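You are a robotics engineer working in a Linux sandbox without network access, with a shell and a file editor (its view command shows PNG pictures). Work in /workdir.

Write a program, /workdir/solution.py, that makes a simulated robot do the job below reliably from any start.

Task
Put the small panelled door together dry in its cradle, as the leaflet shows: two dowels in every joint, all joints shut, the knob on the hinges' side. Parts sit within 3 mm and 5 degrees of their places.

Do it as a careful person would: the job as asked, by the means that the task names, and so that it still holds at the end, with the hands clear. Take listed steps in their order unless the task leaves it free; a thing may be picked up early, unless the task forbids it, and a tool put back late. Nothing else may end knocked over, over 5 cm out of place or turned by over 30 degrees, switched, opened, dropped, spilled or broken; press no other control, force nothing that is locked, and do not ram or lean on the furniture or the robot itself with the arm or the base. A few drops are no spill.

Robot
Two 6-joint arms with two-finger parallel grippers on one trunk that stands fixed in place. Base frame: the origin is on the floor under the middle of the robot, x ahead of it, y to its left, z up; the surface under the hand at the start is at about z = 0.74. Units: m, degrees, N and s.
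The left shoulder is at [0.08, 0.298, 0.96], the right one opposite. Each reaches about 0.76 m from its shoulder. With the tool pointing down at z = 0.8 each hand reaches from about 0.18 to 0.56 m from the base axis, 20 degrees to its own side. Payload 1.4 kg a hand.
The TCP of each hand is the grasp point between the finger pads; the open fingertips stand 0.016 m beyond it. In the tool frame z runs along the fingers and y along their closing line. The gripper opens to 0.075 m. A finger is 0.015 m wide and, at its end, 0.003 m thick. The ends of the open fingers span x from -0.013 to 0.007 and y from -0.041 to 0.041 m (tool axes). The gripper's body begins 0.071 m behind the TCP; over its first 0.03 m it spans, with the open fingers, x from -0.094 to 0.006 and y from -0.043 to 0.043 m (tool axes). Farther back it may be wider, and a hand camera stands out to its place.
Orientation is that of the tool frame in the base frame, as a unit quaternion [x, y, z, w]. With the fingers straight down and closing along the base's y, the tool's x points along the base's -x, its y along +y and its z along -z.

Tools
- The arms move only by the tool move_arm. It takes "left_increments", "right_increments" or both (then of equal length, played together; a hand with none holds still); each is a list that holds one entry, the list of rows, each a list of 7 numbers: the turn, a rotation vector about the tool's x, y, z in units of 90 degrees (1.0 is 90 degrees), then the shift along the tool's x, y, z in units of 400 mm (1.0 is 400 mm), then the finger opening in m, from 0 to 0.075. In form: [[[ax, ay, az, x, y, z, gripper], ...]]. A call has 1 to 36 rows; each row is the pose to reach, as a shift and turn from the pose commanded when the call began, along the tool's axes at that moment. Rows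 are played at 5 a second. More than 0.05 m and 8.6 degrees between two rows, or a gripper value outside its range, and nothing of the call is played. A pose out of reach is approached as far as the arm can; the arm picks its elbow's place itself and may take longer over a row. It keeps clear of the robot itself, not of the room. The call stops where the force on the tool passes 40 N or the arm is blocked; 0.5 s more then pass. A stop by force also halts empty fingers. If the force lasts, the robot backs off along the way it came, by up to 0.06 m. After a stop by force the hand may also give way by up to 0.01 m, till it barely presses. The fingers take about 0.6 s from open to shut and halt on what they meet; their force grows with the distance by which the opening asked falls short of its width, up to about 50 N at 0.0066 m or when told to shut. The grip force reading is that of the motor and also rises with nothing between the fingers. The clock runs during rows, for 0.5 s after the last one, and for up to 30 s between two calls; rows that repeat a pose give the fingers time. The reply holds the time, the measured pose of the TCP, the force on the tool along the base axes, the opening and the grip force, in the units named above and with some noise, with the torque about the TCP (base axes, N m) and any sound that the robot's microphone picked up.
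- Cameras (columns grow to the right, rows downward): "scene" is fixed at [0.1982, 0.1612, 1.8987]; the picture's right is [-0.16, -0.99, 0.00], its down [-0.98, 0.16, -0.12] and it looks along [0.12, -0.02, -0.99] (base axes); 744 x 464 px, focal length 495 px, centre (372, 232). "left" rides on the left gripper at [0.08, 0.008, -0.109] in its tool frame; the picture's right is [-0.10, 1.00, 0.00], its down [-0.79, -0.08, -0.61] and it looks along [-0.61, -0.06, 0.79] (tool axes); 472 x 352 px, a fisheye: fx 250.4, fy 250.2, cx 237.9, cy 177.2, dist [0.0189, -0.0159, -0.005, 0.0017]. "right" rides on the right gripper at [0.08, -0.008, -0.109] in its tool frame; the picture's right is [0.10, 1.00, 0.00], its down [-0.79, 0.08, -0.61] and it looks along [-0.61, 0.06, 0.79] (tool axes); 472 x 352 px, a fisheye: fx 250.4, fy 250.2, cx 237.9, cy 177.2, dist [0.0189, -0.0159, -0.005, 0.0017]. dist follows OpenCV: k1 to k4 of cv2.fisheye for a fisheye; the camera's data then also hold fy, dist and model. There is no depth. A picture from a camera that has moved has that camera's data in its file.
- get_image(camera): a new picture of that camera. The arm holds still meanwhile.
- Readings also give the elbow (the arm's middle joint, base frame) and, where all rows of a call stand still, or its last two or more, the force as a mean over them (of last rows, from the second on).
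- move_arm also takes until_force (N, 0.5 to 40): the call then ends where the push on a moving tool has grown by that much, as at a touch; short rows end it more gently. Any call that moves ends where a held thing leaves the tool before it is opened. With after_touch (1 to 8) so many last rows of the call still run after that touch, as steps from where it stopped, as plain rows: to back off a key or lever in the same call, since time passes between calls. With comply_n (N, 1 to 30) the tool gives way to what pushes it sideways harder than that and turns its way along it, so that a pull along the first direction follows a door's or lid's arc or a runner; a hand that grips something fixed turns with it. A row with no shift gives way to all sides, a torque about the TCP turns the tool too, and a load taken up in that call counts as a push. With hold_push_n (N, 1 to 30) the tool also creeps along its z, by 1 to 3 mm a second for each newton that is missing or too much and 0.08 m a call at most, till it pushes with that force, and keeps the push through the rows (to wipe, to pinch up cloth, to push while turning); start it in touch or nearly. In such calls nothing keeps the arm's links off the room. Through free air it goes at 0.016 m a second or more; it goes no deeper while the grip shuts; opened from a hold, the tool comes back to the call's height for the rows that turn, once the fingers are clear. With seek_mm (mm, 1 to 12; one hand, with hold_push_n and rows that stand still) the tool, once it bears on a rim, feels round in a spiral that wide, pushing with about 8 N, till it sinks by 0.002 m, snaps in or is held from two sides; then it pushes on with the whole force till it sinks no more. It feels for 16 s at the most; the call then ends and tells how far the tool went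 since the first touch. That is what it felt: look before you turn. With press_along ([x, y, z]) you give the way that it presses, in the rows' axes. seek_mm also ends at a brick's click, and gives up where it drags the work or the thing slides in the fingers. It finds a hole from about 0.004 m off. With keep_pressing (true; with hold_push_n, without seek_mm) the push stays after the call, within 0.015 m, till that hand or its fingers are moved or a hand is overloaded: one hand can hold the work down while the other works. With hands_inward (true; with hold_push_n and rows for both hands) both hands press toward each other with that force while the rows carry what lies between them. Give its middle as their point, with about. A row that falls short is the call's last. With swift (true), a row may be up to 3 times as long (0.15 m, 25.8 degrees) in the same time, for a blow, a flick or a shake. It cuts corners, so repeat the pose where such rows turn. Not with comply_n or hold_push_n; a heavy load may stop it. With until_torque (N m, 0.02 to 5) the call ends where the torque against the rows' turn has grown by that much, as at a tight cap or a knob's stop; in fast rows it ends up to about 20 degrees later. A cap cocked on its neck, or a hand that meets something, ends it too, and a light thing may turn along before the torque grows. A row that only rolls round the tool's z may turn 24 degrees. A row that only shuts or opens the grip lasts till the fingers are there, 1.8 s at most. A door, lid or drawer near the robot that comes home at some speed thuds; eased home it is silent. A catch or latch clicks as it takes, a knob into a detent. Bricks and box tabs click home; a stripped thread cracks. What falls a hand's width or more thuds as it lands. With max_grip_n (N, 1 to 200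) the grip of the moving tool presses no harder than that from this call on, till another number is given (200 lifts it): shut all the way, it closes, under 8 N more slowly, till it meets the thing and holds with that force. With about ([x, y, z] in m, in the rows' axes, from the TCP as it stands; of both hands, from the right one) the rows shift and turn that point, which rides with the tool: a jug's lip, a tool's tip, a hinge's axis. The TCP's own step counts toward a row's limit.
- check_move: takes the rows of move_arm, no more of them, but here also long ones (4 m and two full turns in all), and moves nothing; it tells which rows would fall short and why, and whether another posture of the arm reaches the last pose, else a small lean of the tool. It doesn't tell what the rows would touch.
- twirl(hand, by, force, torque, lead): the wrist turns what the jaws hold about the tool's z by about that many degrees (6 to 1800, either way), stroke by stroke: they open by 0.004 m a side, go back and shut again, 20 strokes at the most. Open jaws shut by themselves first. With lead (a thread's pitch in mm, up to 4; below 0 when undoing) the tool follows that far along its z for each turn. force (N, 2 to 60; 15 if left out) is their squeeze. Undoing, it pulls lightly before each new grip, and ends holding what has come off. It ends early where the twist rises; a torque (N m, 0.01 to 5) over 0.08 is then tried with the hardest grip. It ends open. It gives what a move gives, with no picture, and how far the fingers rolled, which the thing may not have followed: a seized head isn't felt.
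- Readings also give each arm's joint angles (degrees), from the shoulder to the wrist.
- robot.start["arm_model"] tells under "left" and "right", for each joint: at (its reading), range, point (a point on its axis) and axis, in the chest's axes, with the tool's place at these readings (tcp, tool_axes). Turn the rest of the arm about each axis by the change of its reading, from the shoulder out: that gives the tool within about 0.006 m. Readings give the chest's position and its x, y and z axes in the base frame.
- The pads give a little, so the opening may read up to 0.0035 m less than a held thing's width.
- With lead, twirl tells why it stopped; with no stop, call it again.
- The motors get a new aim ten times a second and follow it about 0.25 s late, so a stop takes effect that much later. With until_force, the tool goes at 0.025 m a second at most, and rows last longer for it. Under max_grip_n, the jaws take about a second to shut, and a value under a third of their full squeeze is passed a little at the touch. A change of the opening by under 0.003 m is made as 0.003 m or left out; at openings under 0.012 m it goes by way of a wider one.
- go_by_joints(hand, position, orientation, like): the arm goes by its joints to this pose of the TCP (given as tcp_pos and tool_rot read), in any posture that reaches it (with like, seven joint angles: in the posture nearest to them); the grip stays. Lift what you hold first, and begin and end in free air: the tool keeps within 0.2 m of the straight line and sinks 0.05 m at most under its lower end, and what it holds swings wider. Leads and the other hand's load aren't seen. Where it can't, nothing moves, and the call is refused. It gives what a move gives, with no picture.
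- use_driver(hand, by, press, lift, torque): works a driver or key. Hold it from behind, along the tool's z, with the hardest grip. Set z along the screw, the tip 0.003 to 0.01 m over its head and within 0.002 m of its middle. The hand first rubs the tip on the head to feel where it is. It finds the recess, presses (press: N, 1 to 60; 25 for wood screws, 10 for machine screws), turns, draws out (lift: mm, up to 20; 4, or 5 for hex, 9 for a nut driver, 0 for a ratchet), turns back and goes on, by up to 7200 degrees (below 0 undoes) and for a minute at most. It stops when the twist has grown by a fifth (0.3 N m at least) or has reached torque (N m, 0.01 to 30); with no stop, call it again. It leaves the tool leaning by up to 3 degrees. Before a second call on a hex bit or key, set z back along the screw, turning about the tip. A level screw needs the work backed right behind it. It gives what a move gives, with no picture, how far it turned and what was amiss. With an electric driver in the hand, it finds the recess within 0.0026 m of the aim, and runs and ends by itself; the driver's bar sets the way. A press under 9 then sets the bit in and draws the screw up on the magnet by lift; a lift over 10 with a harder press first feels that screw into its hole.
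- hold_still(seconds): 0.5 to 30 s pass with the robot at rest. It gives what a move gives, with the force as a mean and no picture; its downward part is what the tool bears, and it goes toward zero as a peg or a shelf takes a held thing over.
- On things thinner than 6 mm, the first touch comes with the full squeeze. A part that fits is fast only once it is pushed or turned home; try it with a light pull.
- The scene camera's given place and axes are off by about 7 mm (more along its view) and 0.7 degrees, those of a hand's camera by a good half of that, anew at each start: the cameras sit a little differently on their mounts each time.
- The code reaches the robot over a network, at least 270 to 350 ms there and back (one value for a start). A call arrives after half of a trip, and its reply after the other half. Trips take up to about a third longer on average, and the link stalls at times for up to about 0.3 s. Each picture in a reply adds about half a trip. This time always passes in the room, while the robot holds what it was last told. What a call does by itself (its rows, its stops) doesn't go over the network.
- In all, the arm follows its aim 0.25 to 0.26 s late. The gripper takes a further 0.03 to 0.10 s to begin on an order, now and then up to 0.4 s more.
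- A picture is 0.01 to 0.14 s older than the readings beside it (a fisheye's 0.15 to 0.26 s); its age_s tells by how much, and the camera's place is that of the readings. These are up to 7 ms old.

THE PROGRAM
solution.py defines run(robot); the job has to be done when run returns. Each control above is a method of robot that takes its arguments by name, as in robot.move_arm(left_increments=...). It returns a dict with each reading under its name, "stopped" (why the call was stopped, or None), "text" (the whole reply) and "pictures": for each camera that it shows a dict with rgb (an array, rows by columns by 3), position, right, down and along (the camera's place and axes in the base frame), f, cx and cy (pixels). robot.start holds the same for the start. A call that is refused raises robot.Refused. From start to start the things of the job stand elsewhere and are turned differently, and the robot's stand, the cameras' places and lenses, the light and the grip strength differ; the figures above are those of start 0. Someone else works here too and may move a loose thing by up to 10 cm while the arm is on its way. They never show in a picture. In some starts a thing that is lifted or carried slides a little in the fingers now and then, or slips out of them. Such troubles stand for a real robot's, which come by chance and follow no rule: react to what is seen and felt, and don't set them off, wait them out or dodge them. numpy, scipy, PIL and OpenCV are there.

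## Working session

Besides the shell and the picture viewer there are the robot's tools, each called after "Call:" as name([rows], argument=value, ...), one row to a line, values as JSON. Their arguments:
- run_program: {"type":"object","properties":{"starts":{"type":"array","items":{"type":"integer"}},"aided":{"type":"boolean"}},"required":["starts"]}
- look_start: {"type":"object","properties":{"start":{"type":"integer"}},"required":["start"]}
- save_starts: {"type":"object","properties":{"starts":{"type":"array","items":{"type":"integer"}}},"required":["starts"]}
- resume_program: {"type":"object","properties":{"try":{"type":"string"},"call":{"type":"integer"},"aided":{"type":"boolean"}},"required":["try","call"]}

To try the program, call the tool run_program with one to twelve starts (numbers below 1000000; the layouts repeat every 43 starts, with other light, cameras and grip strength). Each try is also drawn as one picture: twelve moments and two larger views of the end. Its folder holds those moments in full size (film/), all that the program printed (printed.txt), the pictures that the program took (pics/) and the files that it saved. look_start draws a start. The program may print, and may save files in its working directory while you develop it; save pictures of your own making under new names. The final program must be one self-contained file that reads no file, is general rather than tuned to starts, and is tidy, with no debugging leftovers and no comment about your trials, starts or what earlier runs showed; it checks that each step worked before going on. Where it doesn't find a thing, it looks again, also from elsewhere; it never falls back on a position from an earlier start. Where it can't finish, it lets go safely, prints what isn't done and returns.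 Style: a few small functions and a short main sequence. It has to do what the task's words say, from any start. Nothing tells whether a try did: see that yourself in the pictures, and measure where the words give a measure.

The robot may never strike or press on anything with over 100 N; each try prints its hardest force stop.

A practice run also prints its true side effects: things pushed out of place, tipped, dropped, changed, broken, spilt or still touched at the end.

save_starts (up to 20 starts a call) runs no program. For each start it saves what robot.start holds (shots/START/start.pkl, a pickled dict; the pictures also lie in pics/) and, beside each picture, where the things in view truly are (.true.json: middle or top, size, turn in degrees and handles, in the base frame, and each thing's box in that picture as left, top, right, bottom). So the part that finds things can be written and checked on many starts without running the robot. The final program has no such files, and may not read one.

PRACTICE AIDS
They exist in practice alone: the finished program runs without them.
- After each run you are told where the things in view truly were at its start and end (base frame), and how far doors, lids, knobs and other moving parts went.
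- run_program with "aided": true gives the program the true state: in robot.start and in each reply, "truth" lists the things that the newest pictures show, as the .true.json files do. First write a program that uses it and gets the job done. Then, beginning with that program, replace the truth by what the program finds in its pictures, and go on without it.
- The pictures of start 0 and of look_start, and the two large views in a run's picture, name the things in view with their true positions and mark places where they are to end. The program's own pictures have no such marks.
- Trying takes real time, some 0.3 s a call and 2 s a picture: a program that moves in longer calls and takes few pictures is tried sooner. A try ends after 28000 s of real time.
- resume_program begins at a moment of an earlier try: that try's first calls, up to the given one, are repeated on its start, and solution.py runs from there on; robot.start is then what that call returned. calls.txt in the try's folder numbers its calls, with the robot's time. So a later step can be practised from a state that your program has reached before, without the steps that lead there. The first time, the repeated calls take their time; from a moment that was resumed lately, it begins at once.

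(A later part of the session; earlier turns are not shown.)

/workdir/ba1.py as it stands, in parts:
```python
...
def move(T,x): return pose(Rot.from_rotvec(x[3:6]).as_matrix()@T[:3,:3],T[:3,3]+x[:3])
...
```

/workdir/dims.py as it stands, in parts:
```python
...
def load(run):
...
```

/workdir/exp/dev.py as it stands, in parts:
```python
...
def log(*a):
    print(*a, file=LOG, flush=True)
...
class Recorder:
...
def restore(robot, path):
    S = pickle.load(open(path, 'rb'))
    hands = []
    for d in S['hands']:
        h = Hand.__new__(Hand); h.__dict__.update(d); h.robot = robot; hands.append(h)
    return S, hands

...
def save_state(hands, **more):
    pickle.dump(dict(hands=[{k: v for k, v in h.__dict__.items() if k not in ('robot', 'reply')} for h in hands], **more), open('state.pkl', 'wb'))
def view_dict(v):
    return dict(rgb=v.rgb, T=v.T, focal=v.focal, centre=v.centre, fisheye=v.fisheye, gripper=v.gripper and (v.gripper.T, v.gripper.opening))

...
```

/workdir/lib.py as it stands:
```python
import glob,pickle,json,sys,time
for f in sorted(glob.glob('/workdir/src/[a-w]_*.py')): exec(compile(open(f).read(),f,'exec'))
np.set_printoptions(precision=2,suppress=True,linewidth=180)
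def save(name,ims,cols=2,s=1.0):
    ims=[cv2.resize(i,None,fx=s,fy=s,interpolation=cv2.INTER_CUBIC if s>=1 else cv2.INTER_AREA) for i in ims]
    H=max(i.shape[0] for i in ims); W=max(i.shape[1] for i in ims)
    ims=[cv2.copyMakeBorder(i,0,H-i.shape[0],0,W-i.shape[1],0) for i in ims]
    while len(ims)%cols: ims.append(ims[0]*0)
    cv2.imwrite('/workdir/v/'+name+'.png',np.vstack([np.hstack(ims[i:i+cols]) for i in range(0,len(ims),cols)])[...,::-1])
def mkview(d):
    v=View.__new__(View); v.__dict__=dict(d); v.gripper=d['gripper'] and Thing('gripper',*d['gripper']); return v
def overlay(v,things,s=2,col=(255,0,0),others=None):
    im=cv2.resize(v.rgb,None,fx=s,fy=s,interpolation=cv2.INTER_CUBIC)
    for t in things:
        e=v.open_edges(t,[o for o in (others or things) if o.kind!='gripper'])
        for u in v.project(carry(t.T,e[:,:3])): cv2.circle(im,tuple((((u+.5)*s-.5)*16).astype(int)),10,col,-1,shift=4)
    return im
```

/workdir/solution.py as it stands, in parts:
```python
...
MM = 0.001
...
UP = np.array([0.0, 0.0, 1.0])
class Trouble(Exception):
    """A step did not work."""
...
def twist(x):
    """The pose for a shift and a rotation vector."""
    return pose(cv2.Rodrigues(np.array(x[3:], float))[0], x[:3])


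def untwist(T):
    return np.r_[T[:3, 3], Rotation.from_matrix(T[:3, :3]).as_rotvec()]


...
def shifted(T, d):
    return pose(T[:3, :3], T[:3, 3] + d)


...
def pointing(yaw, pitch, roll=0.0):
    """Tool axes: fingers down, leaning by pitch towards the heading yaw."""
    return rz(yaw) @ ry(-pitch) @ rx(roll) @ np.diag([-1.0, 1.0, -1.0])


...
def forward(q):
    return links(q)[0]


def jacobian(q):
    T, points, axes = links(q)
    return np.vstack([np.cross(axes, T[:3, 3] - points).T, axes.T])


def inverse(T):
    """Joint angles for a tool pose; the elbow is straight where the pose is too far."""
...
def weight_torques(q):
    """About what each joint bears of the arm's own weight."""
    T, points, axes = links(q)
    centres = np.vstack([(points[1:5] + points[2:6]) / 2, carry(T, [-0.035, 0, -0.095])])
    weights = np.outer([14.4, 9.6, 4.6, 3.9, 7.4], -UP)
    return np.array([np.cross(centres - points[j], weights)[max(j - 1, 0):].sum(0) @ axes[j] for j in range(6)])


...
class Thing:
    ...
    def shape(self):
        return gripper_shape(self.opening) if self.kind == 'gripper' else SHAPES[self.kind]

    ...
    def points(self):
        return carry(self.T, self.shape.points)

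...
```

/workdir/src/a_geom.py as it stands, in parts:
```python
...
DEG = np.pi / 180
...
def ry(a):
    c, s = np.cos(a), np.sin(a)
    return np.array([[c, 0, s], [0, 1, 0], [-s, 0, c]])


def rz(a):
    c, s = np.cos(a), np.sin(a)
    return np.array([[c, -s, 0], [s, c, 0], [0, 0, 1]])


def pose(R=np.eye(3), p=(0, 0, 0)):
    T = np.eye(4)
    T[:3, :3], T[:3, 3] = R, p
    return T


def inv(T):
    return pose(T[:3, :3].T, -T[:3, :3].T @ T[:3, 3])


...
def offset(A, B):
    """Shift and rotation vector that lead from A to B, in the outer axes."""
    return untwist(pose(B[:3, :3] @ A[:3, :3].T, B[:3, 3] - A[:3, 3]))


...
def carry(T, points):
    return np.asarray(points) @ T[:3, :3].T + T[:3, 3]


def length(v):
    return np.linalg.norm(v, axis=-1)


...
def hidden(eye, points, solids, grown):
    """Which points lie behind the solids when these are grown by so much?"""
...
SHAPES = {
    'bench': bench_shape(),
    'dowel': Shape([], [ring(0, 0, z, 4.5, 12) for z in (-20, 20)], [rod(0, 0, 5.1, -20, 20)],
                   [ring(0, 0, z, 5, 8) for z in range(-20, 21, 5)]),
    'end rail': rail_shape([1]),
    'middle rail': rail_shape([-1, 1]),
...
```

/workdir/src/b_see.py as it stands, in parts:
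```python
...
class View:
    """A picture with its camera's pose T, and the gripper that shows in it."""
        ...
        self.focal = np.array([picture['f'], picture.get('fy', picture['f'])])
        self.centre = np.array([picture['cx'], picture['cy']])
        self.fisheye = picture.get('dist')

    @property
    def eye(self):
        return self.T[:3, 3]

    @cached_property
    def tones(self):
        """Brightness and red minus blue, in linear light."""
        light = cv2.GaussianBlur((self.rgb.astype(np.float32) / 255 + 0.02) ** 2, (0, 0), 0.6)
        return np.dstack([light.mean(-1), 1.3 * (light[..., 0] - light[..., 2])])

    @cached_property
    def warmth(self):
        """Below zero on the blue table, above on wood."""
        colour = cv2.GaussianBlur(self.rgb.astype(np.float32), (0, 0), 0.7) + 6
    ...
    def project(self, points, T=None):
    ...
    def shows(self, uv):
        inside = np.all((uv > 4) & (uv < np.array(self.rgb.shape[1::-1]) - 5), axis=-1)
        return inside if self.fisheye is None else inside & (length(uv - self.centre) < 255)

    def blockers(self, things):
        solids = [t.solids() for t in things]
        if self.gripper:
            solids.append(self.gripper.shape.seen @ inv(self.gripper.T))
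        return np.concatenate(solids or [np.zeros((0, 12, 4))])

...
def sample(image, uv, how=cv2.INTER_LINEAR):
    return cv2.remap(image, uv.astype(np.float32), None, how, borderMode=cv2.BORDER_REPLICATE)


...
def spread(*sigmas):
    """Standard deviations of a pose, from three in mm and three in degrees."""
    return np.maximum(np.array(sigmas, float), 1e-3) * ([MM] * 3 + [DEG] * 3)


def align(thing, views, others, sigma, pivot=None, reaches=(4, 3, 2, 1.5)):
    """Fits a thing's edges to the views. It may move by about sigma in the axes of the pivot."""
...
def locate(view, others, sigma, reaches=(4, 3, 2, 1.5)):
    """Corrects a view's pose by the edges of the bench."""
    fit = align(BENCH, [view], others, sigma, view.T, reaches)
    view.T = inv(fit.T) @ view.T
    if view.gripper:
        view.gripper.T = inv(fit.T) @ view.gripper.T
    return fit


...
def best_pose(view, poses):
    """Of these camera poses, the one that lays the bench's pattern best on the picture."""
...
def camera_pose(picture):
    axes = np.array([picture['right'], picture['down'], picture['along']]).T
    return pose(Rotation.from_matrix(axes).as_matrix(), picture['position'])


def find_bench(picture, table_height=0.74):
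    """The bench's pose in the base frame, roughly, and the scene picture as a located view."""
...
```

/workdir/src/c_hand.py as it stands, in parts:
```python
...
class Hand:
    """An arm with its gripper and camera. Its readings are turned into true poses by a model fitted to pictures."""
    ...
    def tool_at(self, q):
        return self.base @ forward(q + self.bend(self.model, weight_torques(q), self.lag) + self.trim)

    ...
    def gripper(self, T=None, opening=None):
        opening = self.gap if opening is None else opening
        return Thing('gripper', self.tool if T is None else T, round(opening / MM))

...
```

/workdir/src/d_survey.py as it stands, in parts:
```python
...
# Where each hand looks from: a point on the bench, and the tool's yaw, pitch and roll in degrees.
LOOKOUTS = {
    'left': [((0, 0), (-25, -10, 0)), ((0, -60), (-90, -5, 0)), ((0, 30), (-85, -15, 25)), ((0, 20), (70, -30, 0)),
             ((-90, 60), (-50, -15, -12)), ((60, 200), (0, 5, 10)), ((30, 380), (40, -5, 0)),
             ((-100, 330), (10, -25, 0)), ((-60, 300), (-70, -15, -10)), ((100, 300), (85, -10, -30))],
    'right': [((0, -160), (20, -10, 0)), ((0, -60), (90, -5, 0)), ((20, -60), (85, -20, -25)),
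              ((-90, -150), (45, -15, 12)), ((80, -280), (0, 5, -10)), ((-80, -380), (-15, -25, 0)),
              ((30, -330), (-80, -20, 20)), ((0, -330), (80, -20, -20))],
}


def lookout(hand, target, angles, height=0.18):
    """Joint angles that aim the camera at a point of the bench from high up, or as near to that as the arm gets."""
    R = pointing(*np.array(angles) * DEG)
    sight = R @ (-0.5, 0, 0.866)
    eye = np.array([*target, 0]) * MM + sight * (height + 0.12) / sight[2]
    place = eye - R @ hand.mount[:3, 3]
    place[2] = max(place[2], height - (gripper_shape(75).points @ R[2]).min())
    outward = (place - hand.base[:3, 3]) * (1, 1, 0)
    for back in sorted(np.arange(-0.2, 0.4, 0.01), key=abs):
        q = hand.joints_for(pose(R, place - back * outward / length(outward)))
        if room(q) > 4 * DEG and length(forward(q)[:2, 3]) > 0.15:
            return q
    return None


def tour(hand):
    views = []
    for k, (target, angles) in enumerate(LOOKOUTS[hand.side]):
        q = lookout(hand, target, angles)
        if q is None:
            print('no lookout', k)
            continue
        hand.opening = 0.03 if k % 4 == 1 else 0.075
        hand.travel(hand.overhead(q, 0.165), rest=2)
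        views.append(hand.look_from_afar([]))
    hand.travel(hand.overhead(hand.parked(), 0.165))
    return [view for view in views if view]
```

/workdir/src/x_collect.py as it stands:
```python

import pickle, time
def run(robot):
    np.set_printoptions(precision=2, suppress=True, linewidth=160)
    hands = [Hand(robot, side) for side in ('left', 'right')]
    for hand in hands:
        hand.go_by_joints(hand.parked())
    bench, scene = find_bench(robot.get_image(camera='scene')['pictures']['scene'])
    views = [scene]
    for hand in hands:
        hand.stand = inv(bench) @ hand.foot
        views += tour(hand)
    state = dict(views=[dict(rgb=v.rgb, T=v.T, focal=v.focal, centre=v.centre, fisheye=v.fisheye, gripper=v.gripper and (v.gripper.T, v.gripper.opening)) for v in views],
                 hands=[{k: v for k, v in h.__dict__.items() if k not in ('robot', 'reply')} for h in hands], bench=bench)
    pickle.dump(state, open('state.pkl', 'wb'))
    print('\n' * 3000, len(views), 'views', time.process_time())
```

```bash
cd /workdir
cat > t_cov.py <<'E'
from lib import *
class R: pass
try: B=pickle.load(open('benches.pkl','rb'))
except Exception:
    B={}
    for st in range(43):
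        s=pickle.load(open(f'shots/{st}/start.pkl','rb'))
        try: B[st]=find_bench(s['pictures']['scene'])[0]
        except Trouble: print('no bench',st)
    pickle.dump(B,open('benches.pkl','wb'))
im=np.full((700,1300,3),255,np.uint8)
def px(p): return (int(650-p[1]*1000),int(430-p[0]*1000))
for st,b in B.items():
    for t in json.load(open(f'shots/{st}/pics/000_scene.true.json'))['things']:
        c=carry(inv(b),t['centre'])
        col={'fluted dowel':(255,0,0),'knob stile':(0,160,0),'plywood door panel':(200,0,200)}.get(t['name'],(0,0,255))
        if t['name']=='fluted dowel' and t['tilt']>5: col=(0,0,0)
        cv2.circle(im,px(c),5 if col==(0,0,0) else 3,col,-1)
for e in SHAPES['bench'].edges: cv2.circle(im,px(e),1,(120,120,120),-1)
save('m',[im],1,0.8)
print(np.array([b[:2,3] for b in B.values()]).T)
E
python3 t_cov.py
```

```text
no bench 15
no bench 24
no bench 29
no bench 35
[[ 0.51  0.5   0.38  0.55  0.44  0.49  0.44  0.48  0.4   0.55  0.44  0.5   0.44  0.49  0.49  0.51  0.41  0.5   0.38  0.39  0.39  0.49  0.5   0.45  0.55  0.49  0.5   0.39  0.45
   0.55  0.45  0.39  0.56  0.4   0.55  0.45  0.49  0.41  0.4 ]
 [ 0.22  0.17  0.08  0.07  0.13  0.18  0.12  0.08  0.13  0.17  0.19  0.07  0.11  0.06  0.07  0.15  0.07  0.07  0.02  0.1   0.04  0.19  0.11  0.09  0.12  0.16  0.18  0.17  0.13
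  -0.09  0.07  0.11  0.13  0.13  0.12  0.02 -0.02  0.02  0.01]]
```

View /workdir/v/m.png

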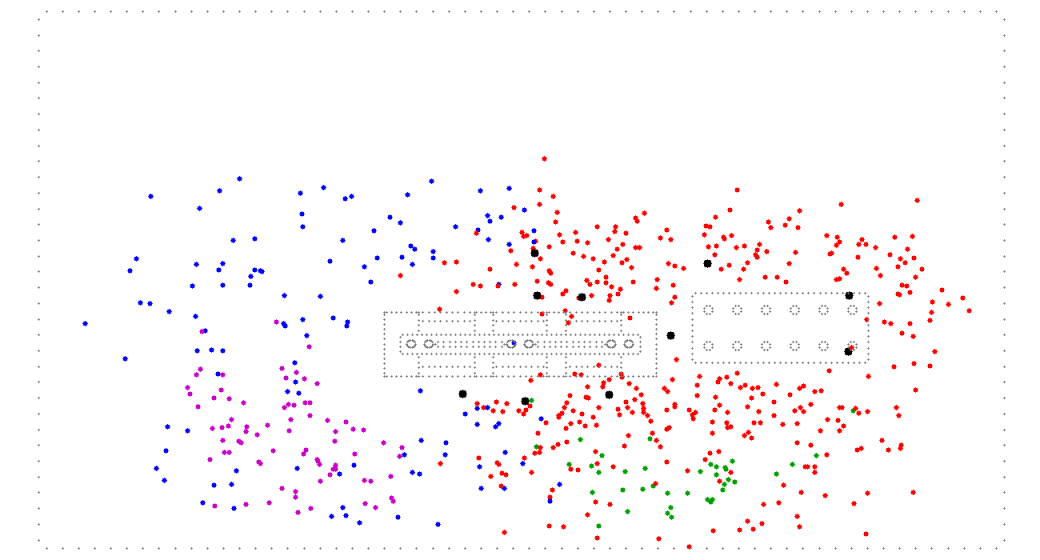

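```bash
cd /workdir; cat > t_cov2.py <<'E'
from lib import *
class R: pass
xs,ys=np.arange(.26,-.255,-.01),np.arange(.6,-.6,-.01)
P=np.array([(x,y,.02) for x in xs for y in ys])
ims=[]
for st,bp in ((0,(.5,.22)),(2,(.38,.08)),(36,(.56,.13)),(32,(.55,-.09))):
    r=R(); r.start=pickle.load(open(f'shots/{st}/start.pkl','rb'))
    bench=pose(p=(*bp,.74)); cnt=np.zeros(len(P))
    for side in ('left','right'):
        h=Hand(r,side); h.stand=inv(bench)@h.foot
        for k,(t,a) in enumerate(LOOKOUTS[side]):
            q=lookout(h,t,a)
            if q is None: print('none',st,side,k); continue
            T=h.tool_at(q); v=View(r.start['pictures'][side],T@h.camera,h.gripper(T,.075))
            ok=v.shows(v.project(P))&~hidden(v.eye,P,v.blockers([]),.002)&(length(P-v.eye)<.5)
            cnt+=ok
    im=cv2.applyColorMap((np.minimum(cnt,8)*31).astype(np.uint8).reshape(len(xs),len(ys)),cv2.COLORMAP_JET)[...,::-1]
    ims.append(cv2.resize(im,None,fx=4,fy=4,interpolation=0))
save('m',ims,2)
E
python3 t_cov2.py
```

```text
(no output)
```

View /workdir/v/m.png

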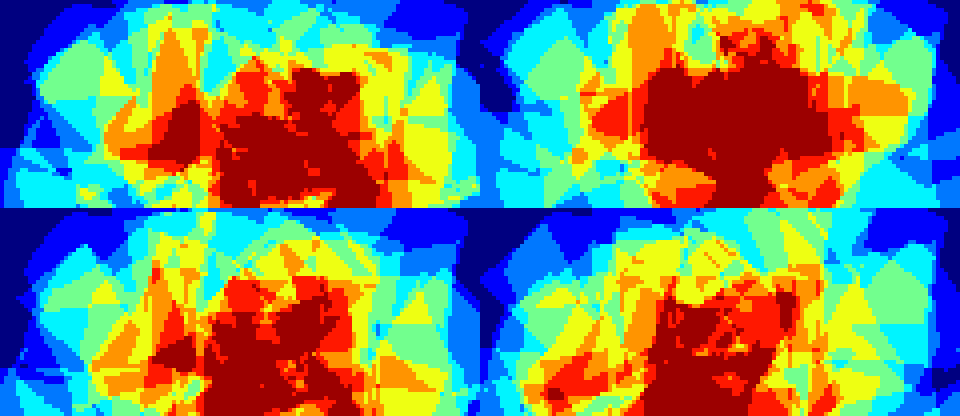

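```bash
cd /workdir; python3 - <<'E'
from lib import *
for side in ('left','right'):
    M=[]
    for st in list(range(45))+[86]:
        s=pickle.load(open(f'shots/{st}/start.pkl','rb'))
        T=pose(Rotation.from_quat(s[side+'_tool_rot']).as_matrix(),s[side+'_tcp_pos'])
        M.append(inv(T)@camera_pose(s['pictures'][side]))
    d=np.array([offset(M[0],m) for m in M])/spread(1,1,1,1,1,1)
    print(side,d.mean(0),d.std(0)); print(d[:4]); print(M[0].round(4).tolist())
    print([(s['pictures'][side][k]) for k in ('f','cx','cy')])
print(s['arm_model']['left'])
E
```

```text
left [ 0.45 -0.43  0.31  0.08 -0.06  0.05] [0.5  0.35 0.3  0.07 0.07 0.06]
[[ 0.    0.    0.    0.    0.    0.  ]
 [ 0.68 -0.39  0.22  0.16 -0.1   0.08]
 [ 0.31 -0.12  0.15  0.05 -0.09 -0.02]
 [ 0.4  -0.49  0.2   0.08 -0.05  0.22]]
[[-0.0966, -0.7877, -0.6085, 0.0797], [0.9953, -0.0773, -0.0579, 0.0082], [-0.0015, -0.6112, 0.7914, -0.1093], [0.0, 0.0, 0.0, 1.0]]
[250.4, 237.9, 177.2]
right [-0.64  0.13  0.33  0.03 -0.09  0.15] [0.44 0.53 0.18 0.06 0.07 0.06]
[[ 0.    0.    0.    0.    0.    0.  ]
 [-1.36 -0.15  0.34  0.05 -0.2   0.09]
 [-0.19 -0.31  0.58  0.01 -0.17  0.19]
 [-1.    0.76  0.48 -0.01 -0.1   0.18]]
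[[0.1003, -0.7878, -0.6077, 0.0805], [0.995, 0.079, 0.0618, -0.0079], [-0.0007, -0.6108, 0.7918, -0.1102], [0.0, 0.0, 0.0, 1.0]]
[250.4, 237.9, 177.2]
{'at': [-2.93, -1.06, 0.0, 107.53, 73.33, 90.51, -3.48], 'range': [[-148.0, 173.0], [-88.0, 118.0], [0.0, 0.0], [2.0, 175.0], [-88.0, 88.0], [2.0, 178.0], [-118.0, 118.0]], 'point': [[0.06, 0.3, -0.0409], [0.08, 0.301, 0.0], [0.08, 0.301, 0.0], [0.0751, 0.3007, 0.264], [0.3267, 0.3136, 0.252], [0.3664, 0.3157, 0.1781], [0.3271, 0.314, 0.1427]], 'axis': [[0.0, 0.0, -1.0], [-0.0511, 0.9987, 0.0], [0.0, 0.0, 0.0], [-0.0511, 0.9987, 0.0], [-0.0511, 0.9987, 0.0], [0.9987, 0.0511, 0.0033], [-0.0029, -0.009, 1.0]], 'slides': [False, False, False, False, False, False, False], 'tcp': [0.2835, 0.3156, 0.0116], 'tool_axes': [[-1.0, 0.0096, -0.0028], [0.0096, 0.9999, 0.0091], [0.0029, 0.009, -1.0]]}
```

```bash
cd /workdir; python3 - <<'E'
from lib import *
for side,sg in (('left',1),('right',-1)):
    N=pose(rz(sg*5.65*DEG))@pose(ry(-37.65*DEG)@rz(90*DEG),(0.0804,0,-0.1095))
    d=[]
    for st in list(range(45))+[86]:
        s=pickle.load(open(f'shots/{st}/start.pkl','rb'))
        T=pose(Rotation.from_quat(s[side+'_tool_rot']).as_matrix(),s[side+'_tcp_pos'])
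        d.append(offset(N,inv(T)@camera_pose(s['pictures'][side])))
    print((np.mean(d,0)/spread(1,1,1,1,1,1)).round(3))
E
```

```text
[ 0.19 -0.13  0.54  0.   -0.1  -0.06]
[-0.1   0.1  -0.33 -0.01 -0.08  0.04]
```

```bash
cd /workdir; cat > src/c_hand.py <<'E'


# ---------------------------------------------------------------- a hand

# The model of an arm: foot (6), joint zeros (6), bending per N m (6), play (6), camera on its mount (6).
MODEL_GUESS = np.r_[np.zeros(12), np.array([0.05, 0.03, 0.06, 0.55, 0.55, 0.35, -0.12, 0, 0, 0, -0.03, 0]) * DEG, np.zeros(6)]
MODEL_SPREAD = np.r_[spread(20, 20, 3, 0.3, 0.3, 2), np.array([0.01, 2, 2, 2, 3, 1]) * DEG,
                     np.array([0.001, 0.05, 0.08, 0.3, 0.3, 0.1, 0.05, 0.02, 0.02, 0.03, 0.06, 0.06]) * DEG,
                     spread(4, 4, 9, 0.5, 0.5, 0.5)]
JOINT_SCATTER = np.array([0.06, 0.03, 0.04, 0.07, 0.12, 0.15]) * DEG
PLAY = 0.14 * DEG
STIFFNESS = np.array([80, 80, 80, 10, 10, 10])


class Hand:
    """An arm with its gripper and camera. Its readings are turned into true poses by a model fitted to pictures."""

    def __init__(self, robot, side):
        self.robot, self.side, self.sign = robot, side, 1 if side == 'left' else -1
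        self.stand = self.foot = pose(p=(0.06, 0.3 * self.sign, 0.96))
        self.mount = pose(rz(self.sign * 5.65 * DEG)) @ pose(ry(-37.75 * DEG) @ rz(90 * DEG), (0.0804, 0, -0.1094))
        self.model, self.trim, self.sightings, self.finger_fits = MODEL_GUESS, np.zeros(6), [], []
        self.opening, self.lag, self.q = 0.075, np.zeros(6), None
        self.read(robot.start)
        self.aim = self.q

    def read(self, reply):
        R = Rotation.from_quat(reply[f'{self.side}_tool_rot']).as_matrix()
        self.stands_at(pose(R, reply[f'{self.side}_tcp_pos']))
        self.reply, self.gap = reply, reply[f'{self.side}_opening']
        self.force = np.array(reply.get(f'{self.side}_mean force', reply[f'{self.side}_wrist_force']))

    def stands_at(self, reading):
        q = inverse(inv(self.foot) @ reading)
        if self.q is not None:
            self.lag = np.clip(self.lag + (q - self.q) / PLAY * (abs(q - self.q) > 0.1 * DEG), -1, 1)
        self.q = q

    @staticmethod
    def bend(model, torques, lag):
        """True joint angles less the read ones."""
        return model[6:12] + model[12:18] * torques + model[18:24] * lag

    @property
    def base(self):
        return self.stand @ twist(self.model[:6])

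    @property
    def camera(self):
        return self.mount @ twist(self.model[24:])

    def tool_at(self, q):
        return self.base @ forward(q + self.bend(self.model, weight_torques(q), self.lag) + self.trim)

    @property
    def tool(self):
        return self.tool_at(self.q)

    def joints_for(self, T):
        """The readings at which the tool truly has this pose."""
        q = inverse(inv(self.base) @ T)
        return q - self.bend(self.model, weight_torques(q), self.lag) - self.trim

    def gripper(self, T=None, opening=None):
        opening = self.gap if opening is None else opening
        return Thing('gripper', self.tool if T is None else T, round(opening / MM))

    def play_rows(self, joints, **options):
        """Moves through these joint angles, one row each."""
        for first in range(0, len(joints), 36):
            back = inv(forward(self.aim))
            rows = [untwist(back @ forward(q)) for q in joints[first:first + 36]]
            rows = [[*map(float, row[3:] / (90 * DEG)), *map(float, row[:3] / 0.4), self.opening] for row in rows]
            self.read(self.robot.move_arm(**{f'{self.side}_increments': [rows]}, **options))
            self.aim = joints[first:first + 36][-1]
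            if self.reply['stopped']:
                self.aim = self.q
                raise Trouble(f"the {self.side} arm was stopped: {self.reply['stopped']}")

    def travel(self, waypoints, step=0.04, rest=1):
        """Moves by the joints through the waypoints, in rows of at most step that ease in and out."""
        path = [self.aim]
        for q in waypoints:
            path += list(np.linspace(path[-1], q, 5)[1:])
        poses = [forward(q) for q in path]
        moves = np.array([offset(a, b) for a, b in zip(poses, poses[1:])])
        need = np.r_[0, np.cumsum(np.maximum(length(moves[:, :3]) / step, length(moves[:, 3:]) / (8 * DEG)) + 1e-6)]
        share = np.linspace(0, 1, int(1.3 * need[-1]) + 2)[1:]
        share -= 0.29 * np.sin(2 * np.pi * share) / (2 * np.pi)
        joints = np.array([np.interp(share * need[-1], need, column) for column in np.array(path).T]).T
        self.play_rows(list(joints) + [path[-1]] * rest)

    def overhead(self, goal, height):
        """Waypoints by the joints to the goal, lifted where the gripper would dip below a height."""
        path = []
        for q in np.linspace(self.aim, goal, 9)[1:-1]:
            T = self.tool_at(q)
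            dip = height - self.gripper(T, 0.075).points()[:, 2].min()
            path.append(self.joints_for(shifted(T, dip * UP)) if dip > 0 else q)
        return path + [goal]

    def go_by_joints(self, q):
        T = self.foot @ forward(q)
        self.read(self.robot.go_by_joints(hand=self.side, position=T[:3, 3].tolist(),
                                          orientation=Rotation.from_matrix(T[:3, :3]).as_quat().tolist()))
        self.aim = q

    def parked(self):
        return inverse(pose(pointing(self.sign * 60 * DEG, 0), (0.08, 0.19 * self.sign, 0.04)))

    def set_opening(self, opening, **options):
        self.opening = float(opening)
        self.play_rows([self.aim] * 2, **options)

    def picture(self):
        picture = self.robot.get_image(camera=self.side)['pictures'][self.side]
        self.stands_at(camera_pose(picture) @ inv(self.mount))
        return View(picture, self.tool @ self.camera, self.gripper())

    def fit_fingers(self, view):
        """Notes where the fingers show, which tells how the camera sits on its mount."""
        fingers = self.gripper(view.T @ inv(self.camera))
        if not self.finger_fits:
            edges = fingers.shape.edges
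            rim = 1.5 * MM * np.outer(np.sign(edges[:, 1] * edges[:, 0]), (0, 1, 0))
            outside, inside = (carry(fingers.T, edges[:, :3] + side * rim) for side in (1, -1))
            light = cv2.GaussianBlur(np.log(view.rgb.max(-1).astype(np.float32) + 10), (0, 0), 1)
            shifts = product(range(-12, 13, 2), range(-12, 13, 2), range(-27, 28, 3))
            poses = [view.T @ pose(p=np.array(shift) * MM) for shift in shifts]
            lit = [sample(light, np.array([view.project(p, T) for T in poses])).mean(1) for p in (outside, inside)]
            fingers.T = view.T @ inv(poses[np.argmax(lit[0] - lit[1])]) @ fingers.T
        fit = align(fingers, [view], [], spread(5, 5, 9, 0.4, 0.4, 0.4), view.T)
        if fit.support > 0.5:
            self.finger_fits.append((inv(fit.T) @ view.T, np.linalg.cholesky(fit.information / 4 + np.eye(6)).T))

    def note(self, view, fit):
        """Keeps a located view for the model."""
        tool = self.base @ forward(self.q)
        rates = np.kron(np.eye(2), self.base[:3, :3]) @ jacobian(self.q)
        rates[:3] += np.cross(rates[3:].T, view.eye - tool[:3, 3]).T
        rates = np.kron(np.eye(2), view.T[:3, :3].T) @ rates * JOINT_SCATTER
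        doubt = 2 * np.linalg.inv(fit.information + np.eye(6)) + rates @ rates.T
        weight = np.linalg.inv(np.linalg.cholesky(doubt))
        self.sightings.append((self.q, weight_torques(self.q), self.lag, view.T, weight))

    def refit(self):
        def misfit(model):
            base, camera = self.stand @ twist(model[:6]), self.mount @ twist(model[24:])
            parts = [weight @ untwist(inv(T) @ base @ forward(q + self.bend(model, torques, lag)) @ camera)
                     for q, torques, lag, T, weight in self.sightings]
            parts += [weight @ untwist(inv(T) @ camera) for T, weight in self.finger_fits]
            parts = [part / (1 + part @ part / 20) ** 0.25 for part in parts]
            return np.concatenate([*parts, (model - MODEL_GUESS) / MODEL_SPREAD])
        self.model = least_squares(misfit, self.model, x_scale=MODEL_SPREAD, max_nfev=8).x
        self.trim = np.zeros(6)

    def look_from_afar(self, others):
        """A picture for the survey. It is searched for the bench and improves the model."""
        view = self.picture()
        self.fit_fingers(view)
        if len(self.finger_fits) == 1:
            self.refit()
        expected, wide = self.tool @ self.camera, max(7 - 2 * len(self.sightings), 1)
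        turns = product(*[np.arange(-n, n + 0.01, 0.7) * DEG for n in (wide, wide, 1.2 * wide)])
        start = expected if wide == 1 else best_pose(view, [expected @ twist([0, 0, 0, *turn]) for turn in turns])
        view.move(start)
        fit = locate(view, others, spread(*[2.5 * wide] * 3, *[0.5 * wide] * 3), (3 + wide, 2 + wide, 4, 3, 2, 1.5))
        log(self.side, 'bench %.2f %d' % (fit.support, fit.samples), untwist(inv(expected) @ view.T) / UNIT)  # DEV
        if fit.support > 0.6 and fit.samples > 100:
            self.note(view, fit)
            self.refit()
        elif wide > 1:
            return None
        else:
            view.move(expected)
        return view
E
python3 - <<'E'
s=open('/workdir/src/b_see.py').read()
s=s.replace('''    @cached_property
    def tones''','''    def move(self, T):
        """Gives the camera another pose; its gripper goes with it."""
        if self.gripper:
            self.gripper.T = T @ inv(self.T) @ self.gripper.T
        self.T = T

    @cached_property
    def tones''')
s=s.replace('''    view.T = inv(fit.T) @ view.T
    if view.gripper:
        view.gripper.T = inv(fit.T) @ view.gripper.T
''','''    view.move(inv(fit.T) @ view.T)
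''')
open('/workdir/src/b_see.py','w').write(s)
s=open('/workdir/src/d_survey.py').read()
a=s.index('LOOKOUTS = {'); b=s.index('def lookout')
s=s[:a]+'''LOOKOUTS = {
    'left': [((0, 0), (-25, -10, 0)), ((0, -60), (-90, -5, 0)), ((0, 30), (-85, -15, 25)), ((-90, 60), (-50, -15, -12)),
             ((0, 20), (70, -25, 0)), ((60, 200), (0, 5, 10)), ((150, 120), (-35, 20, 0)),
             ((-60, 300), (-70, -15, -10)), ((-100, 330), (10, -25, 0)), ((120, 430), (20, 20, 0)),
             ((100, 300), (85, -10, -30)), ((-80, 470), (75, 0, 0))],
    'right': [((0, -160), (20, -10, 0)), ((0, -60), (90, -5, 0)), ((20, -60), (85, -20, -25)),
              ((-90, -150), (45, -15, 12)), ((0, -330), (80, -20, -20)), ((150, -120), (35, 20, 0)),
              ((80, -280), (0, 5, -10)), ((-80, -380), (-15, -25, 0)), ((80, -480), (-25, 15, 0)),
              ((30, -330), (-80, -20, 20)), ((-100, -470), (-75, 0, 0))],
}


'''+s[b:]
s=s.replace("hand.opening = 0.03 if k % 4 == 1 else 0.075","hand.opening = 0.075 if k in (0, 3, 7) else 0.02")
s=s.replace("            print('no lookout', k)\n","            log('no lookout', k)  # DEV\n")
open('/workdir/src/d_survey.py','w').write(s)
E
cat > exp/collect.py <<'E'

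def run(robot):
    robot = Recorder(robot)
    try:
        hands = [Hand(robot, side) for side in ('left', 'right')]
        for hand in hands:
            hand.go_by_joints(hand.parked())
        bench, scene = find_bench(robot.get_image(camera='scene')['pictures']['scene'])
        views = [scene]
        for hand in hands:
            hand.stand = inv(bench) @ hand.foot
            views += tour(hand)
            log(hand.side, hand.model / np.r_[UNIT, [DEG] * 18, UNIT])
        save_state(hands, views=[view_dict(v) for v in views], bench=bench)
    finally:
        pickle.dump((robot.start, robot.calls), open('raw.pkl', 'wb'))
E
rm src/x_collect.py; cat >> lib.py <<'E'
UNIT=np.array([MM]*3+[DEG]*3)
def log(*a): print(*a)
E
python3 t_cov2.py;  cat src/[a-w]_*.py exp/dev.py exp/collect.py > solution.py
```

```text
(no output)
```

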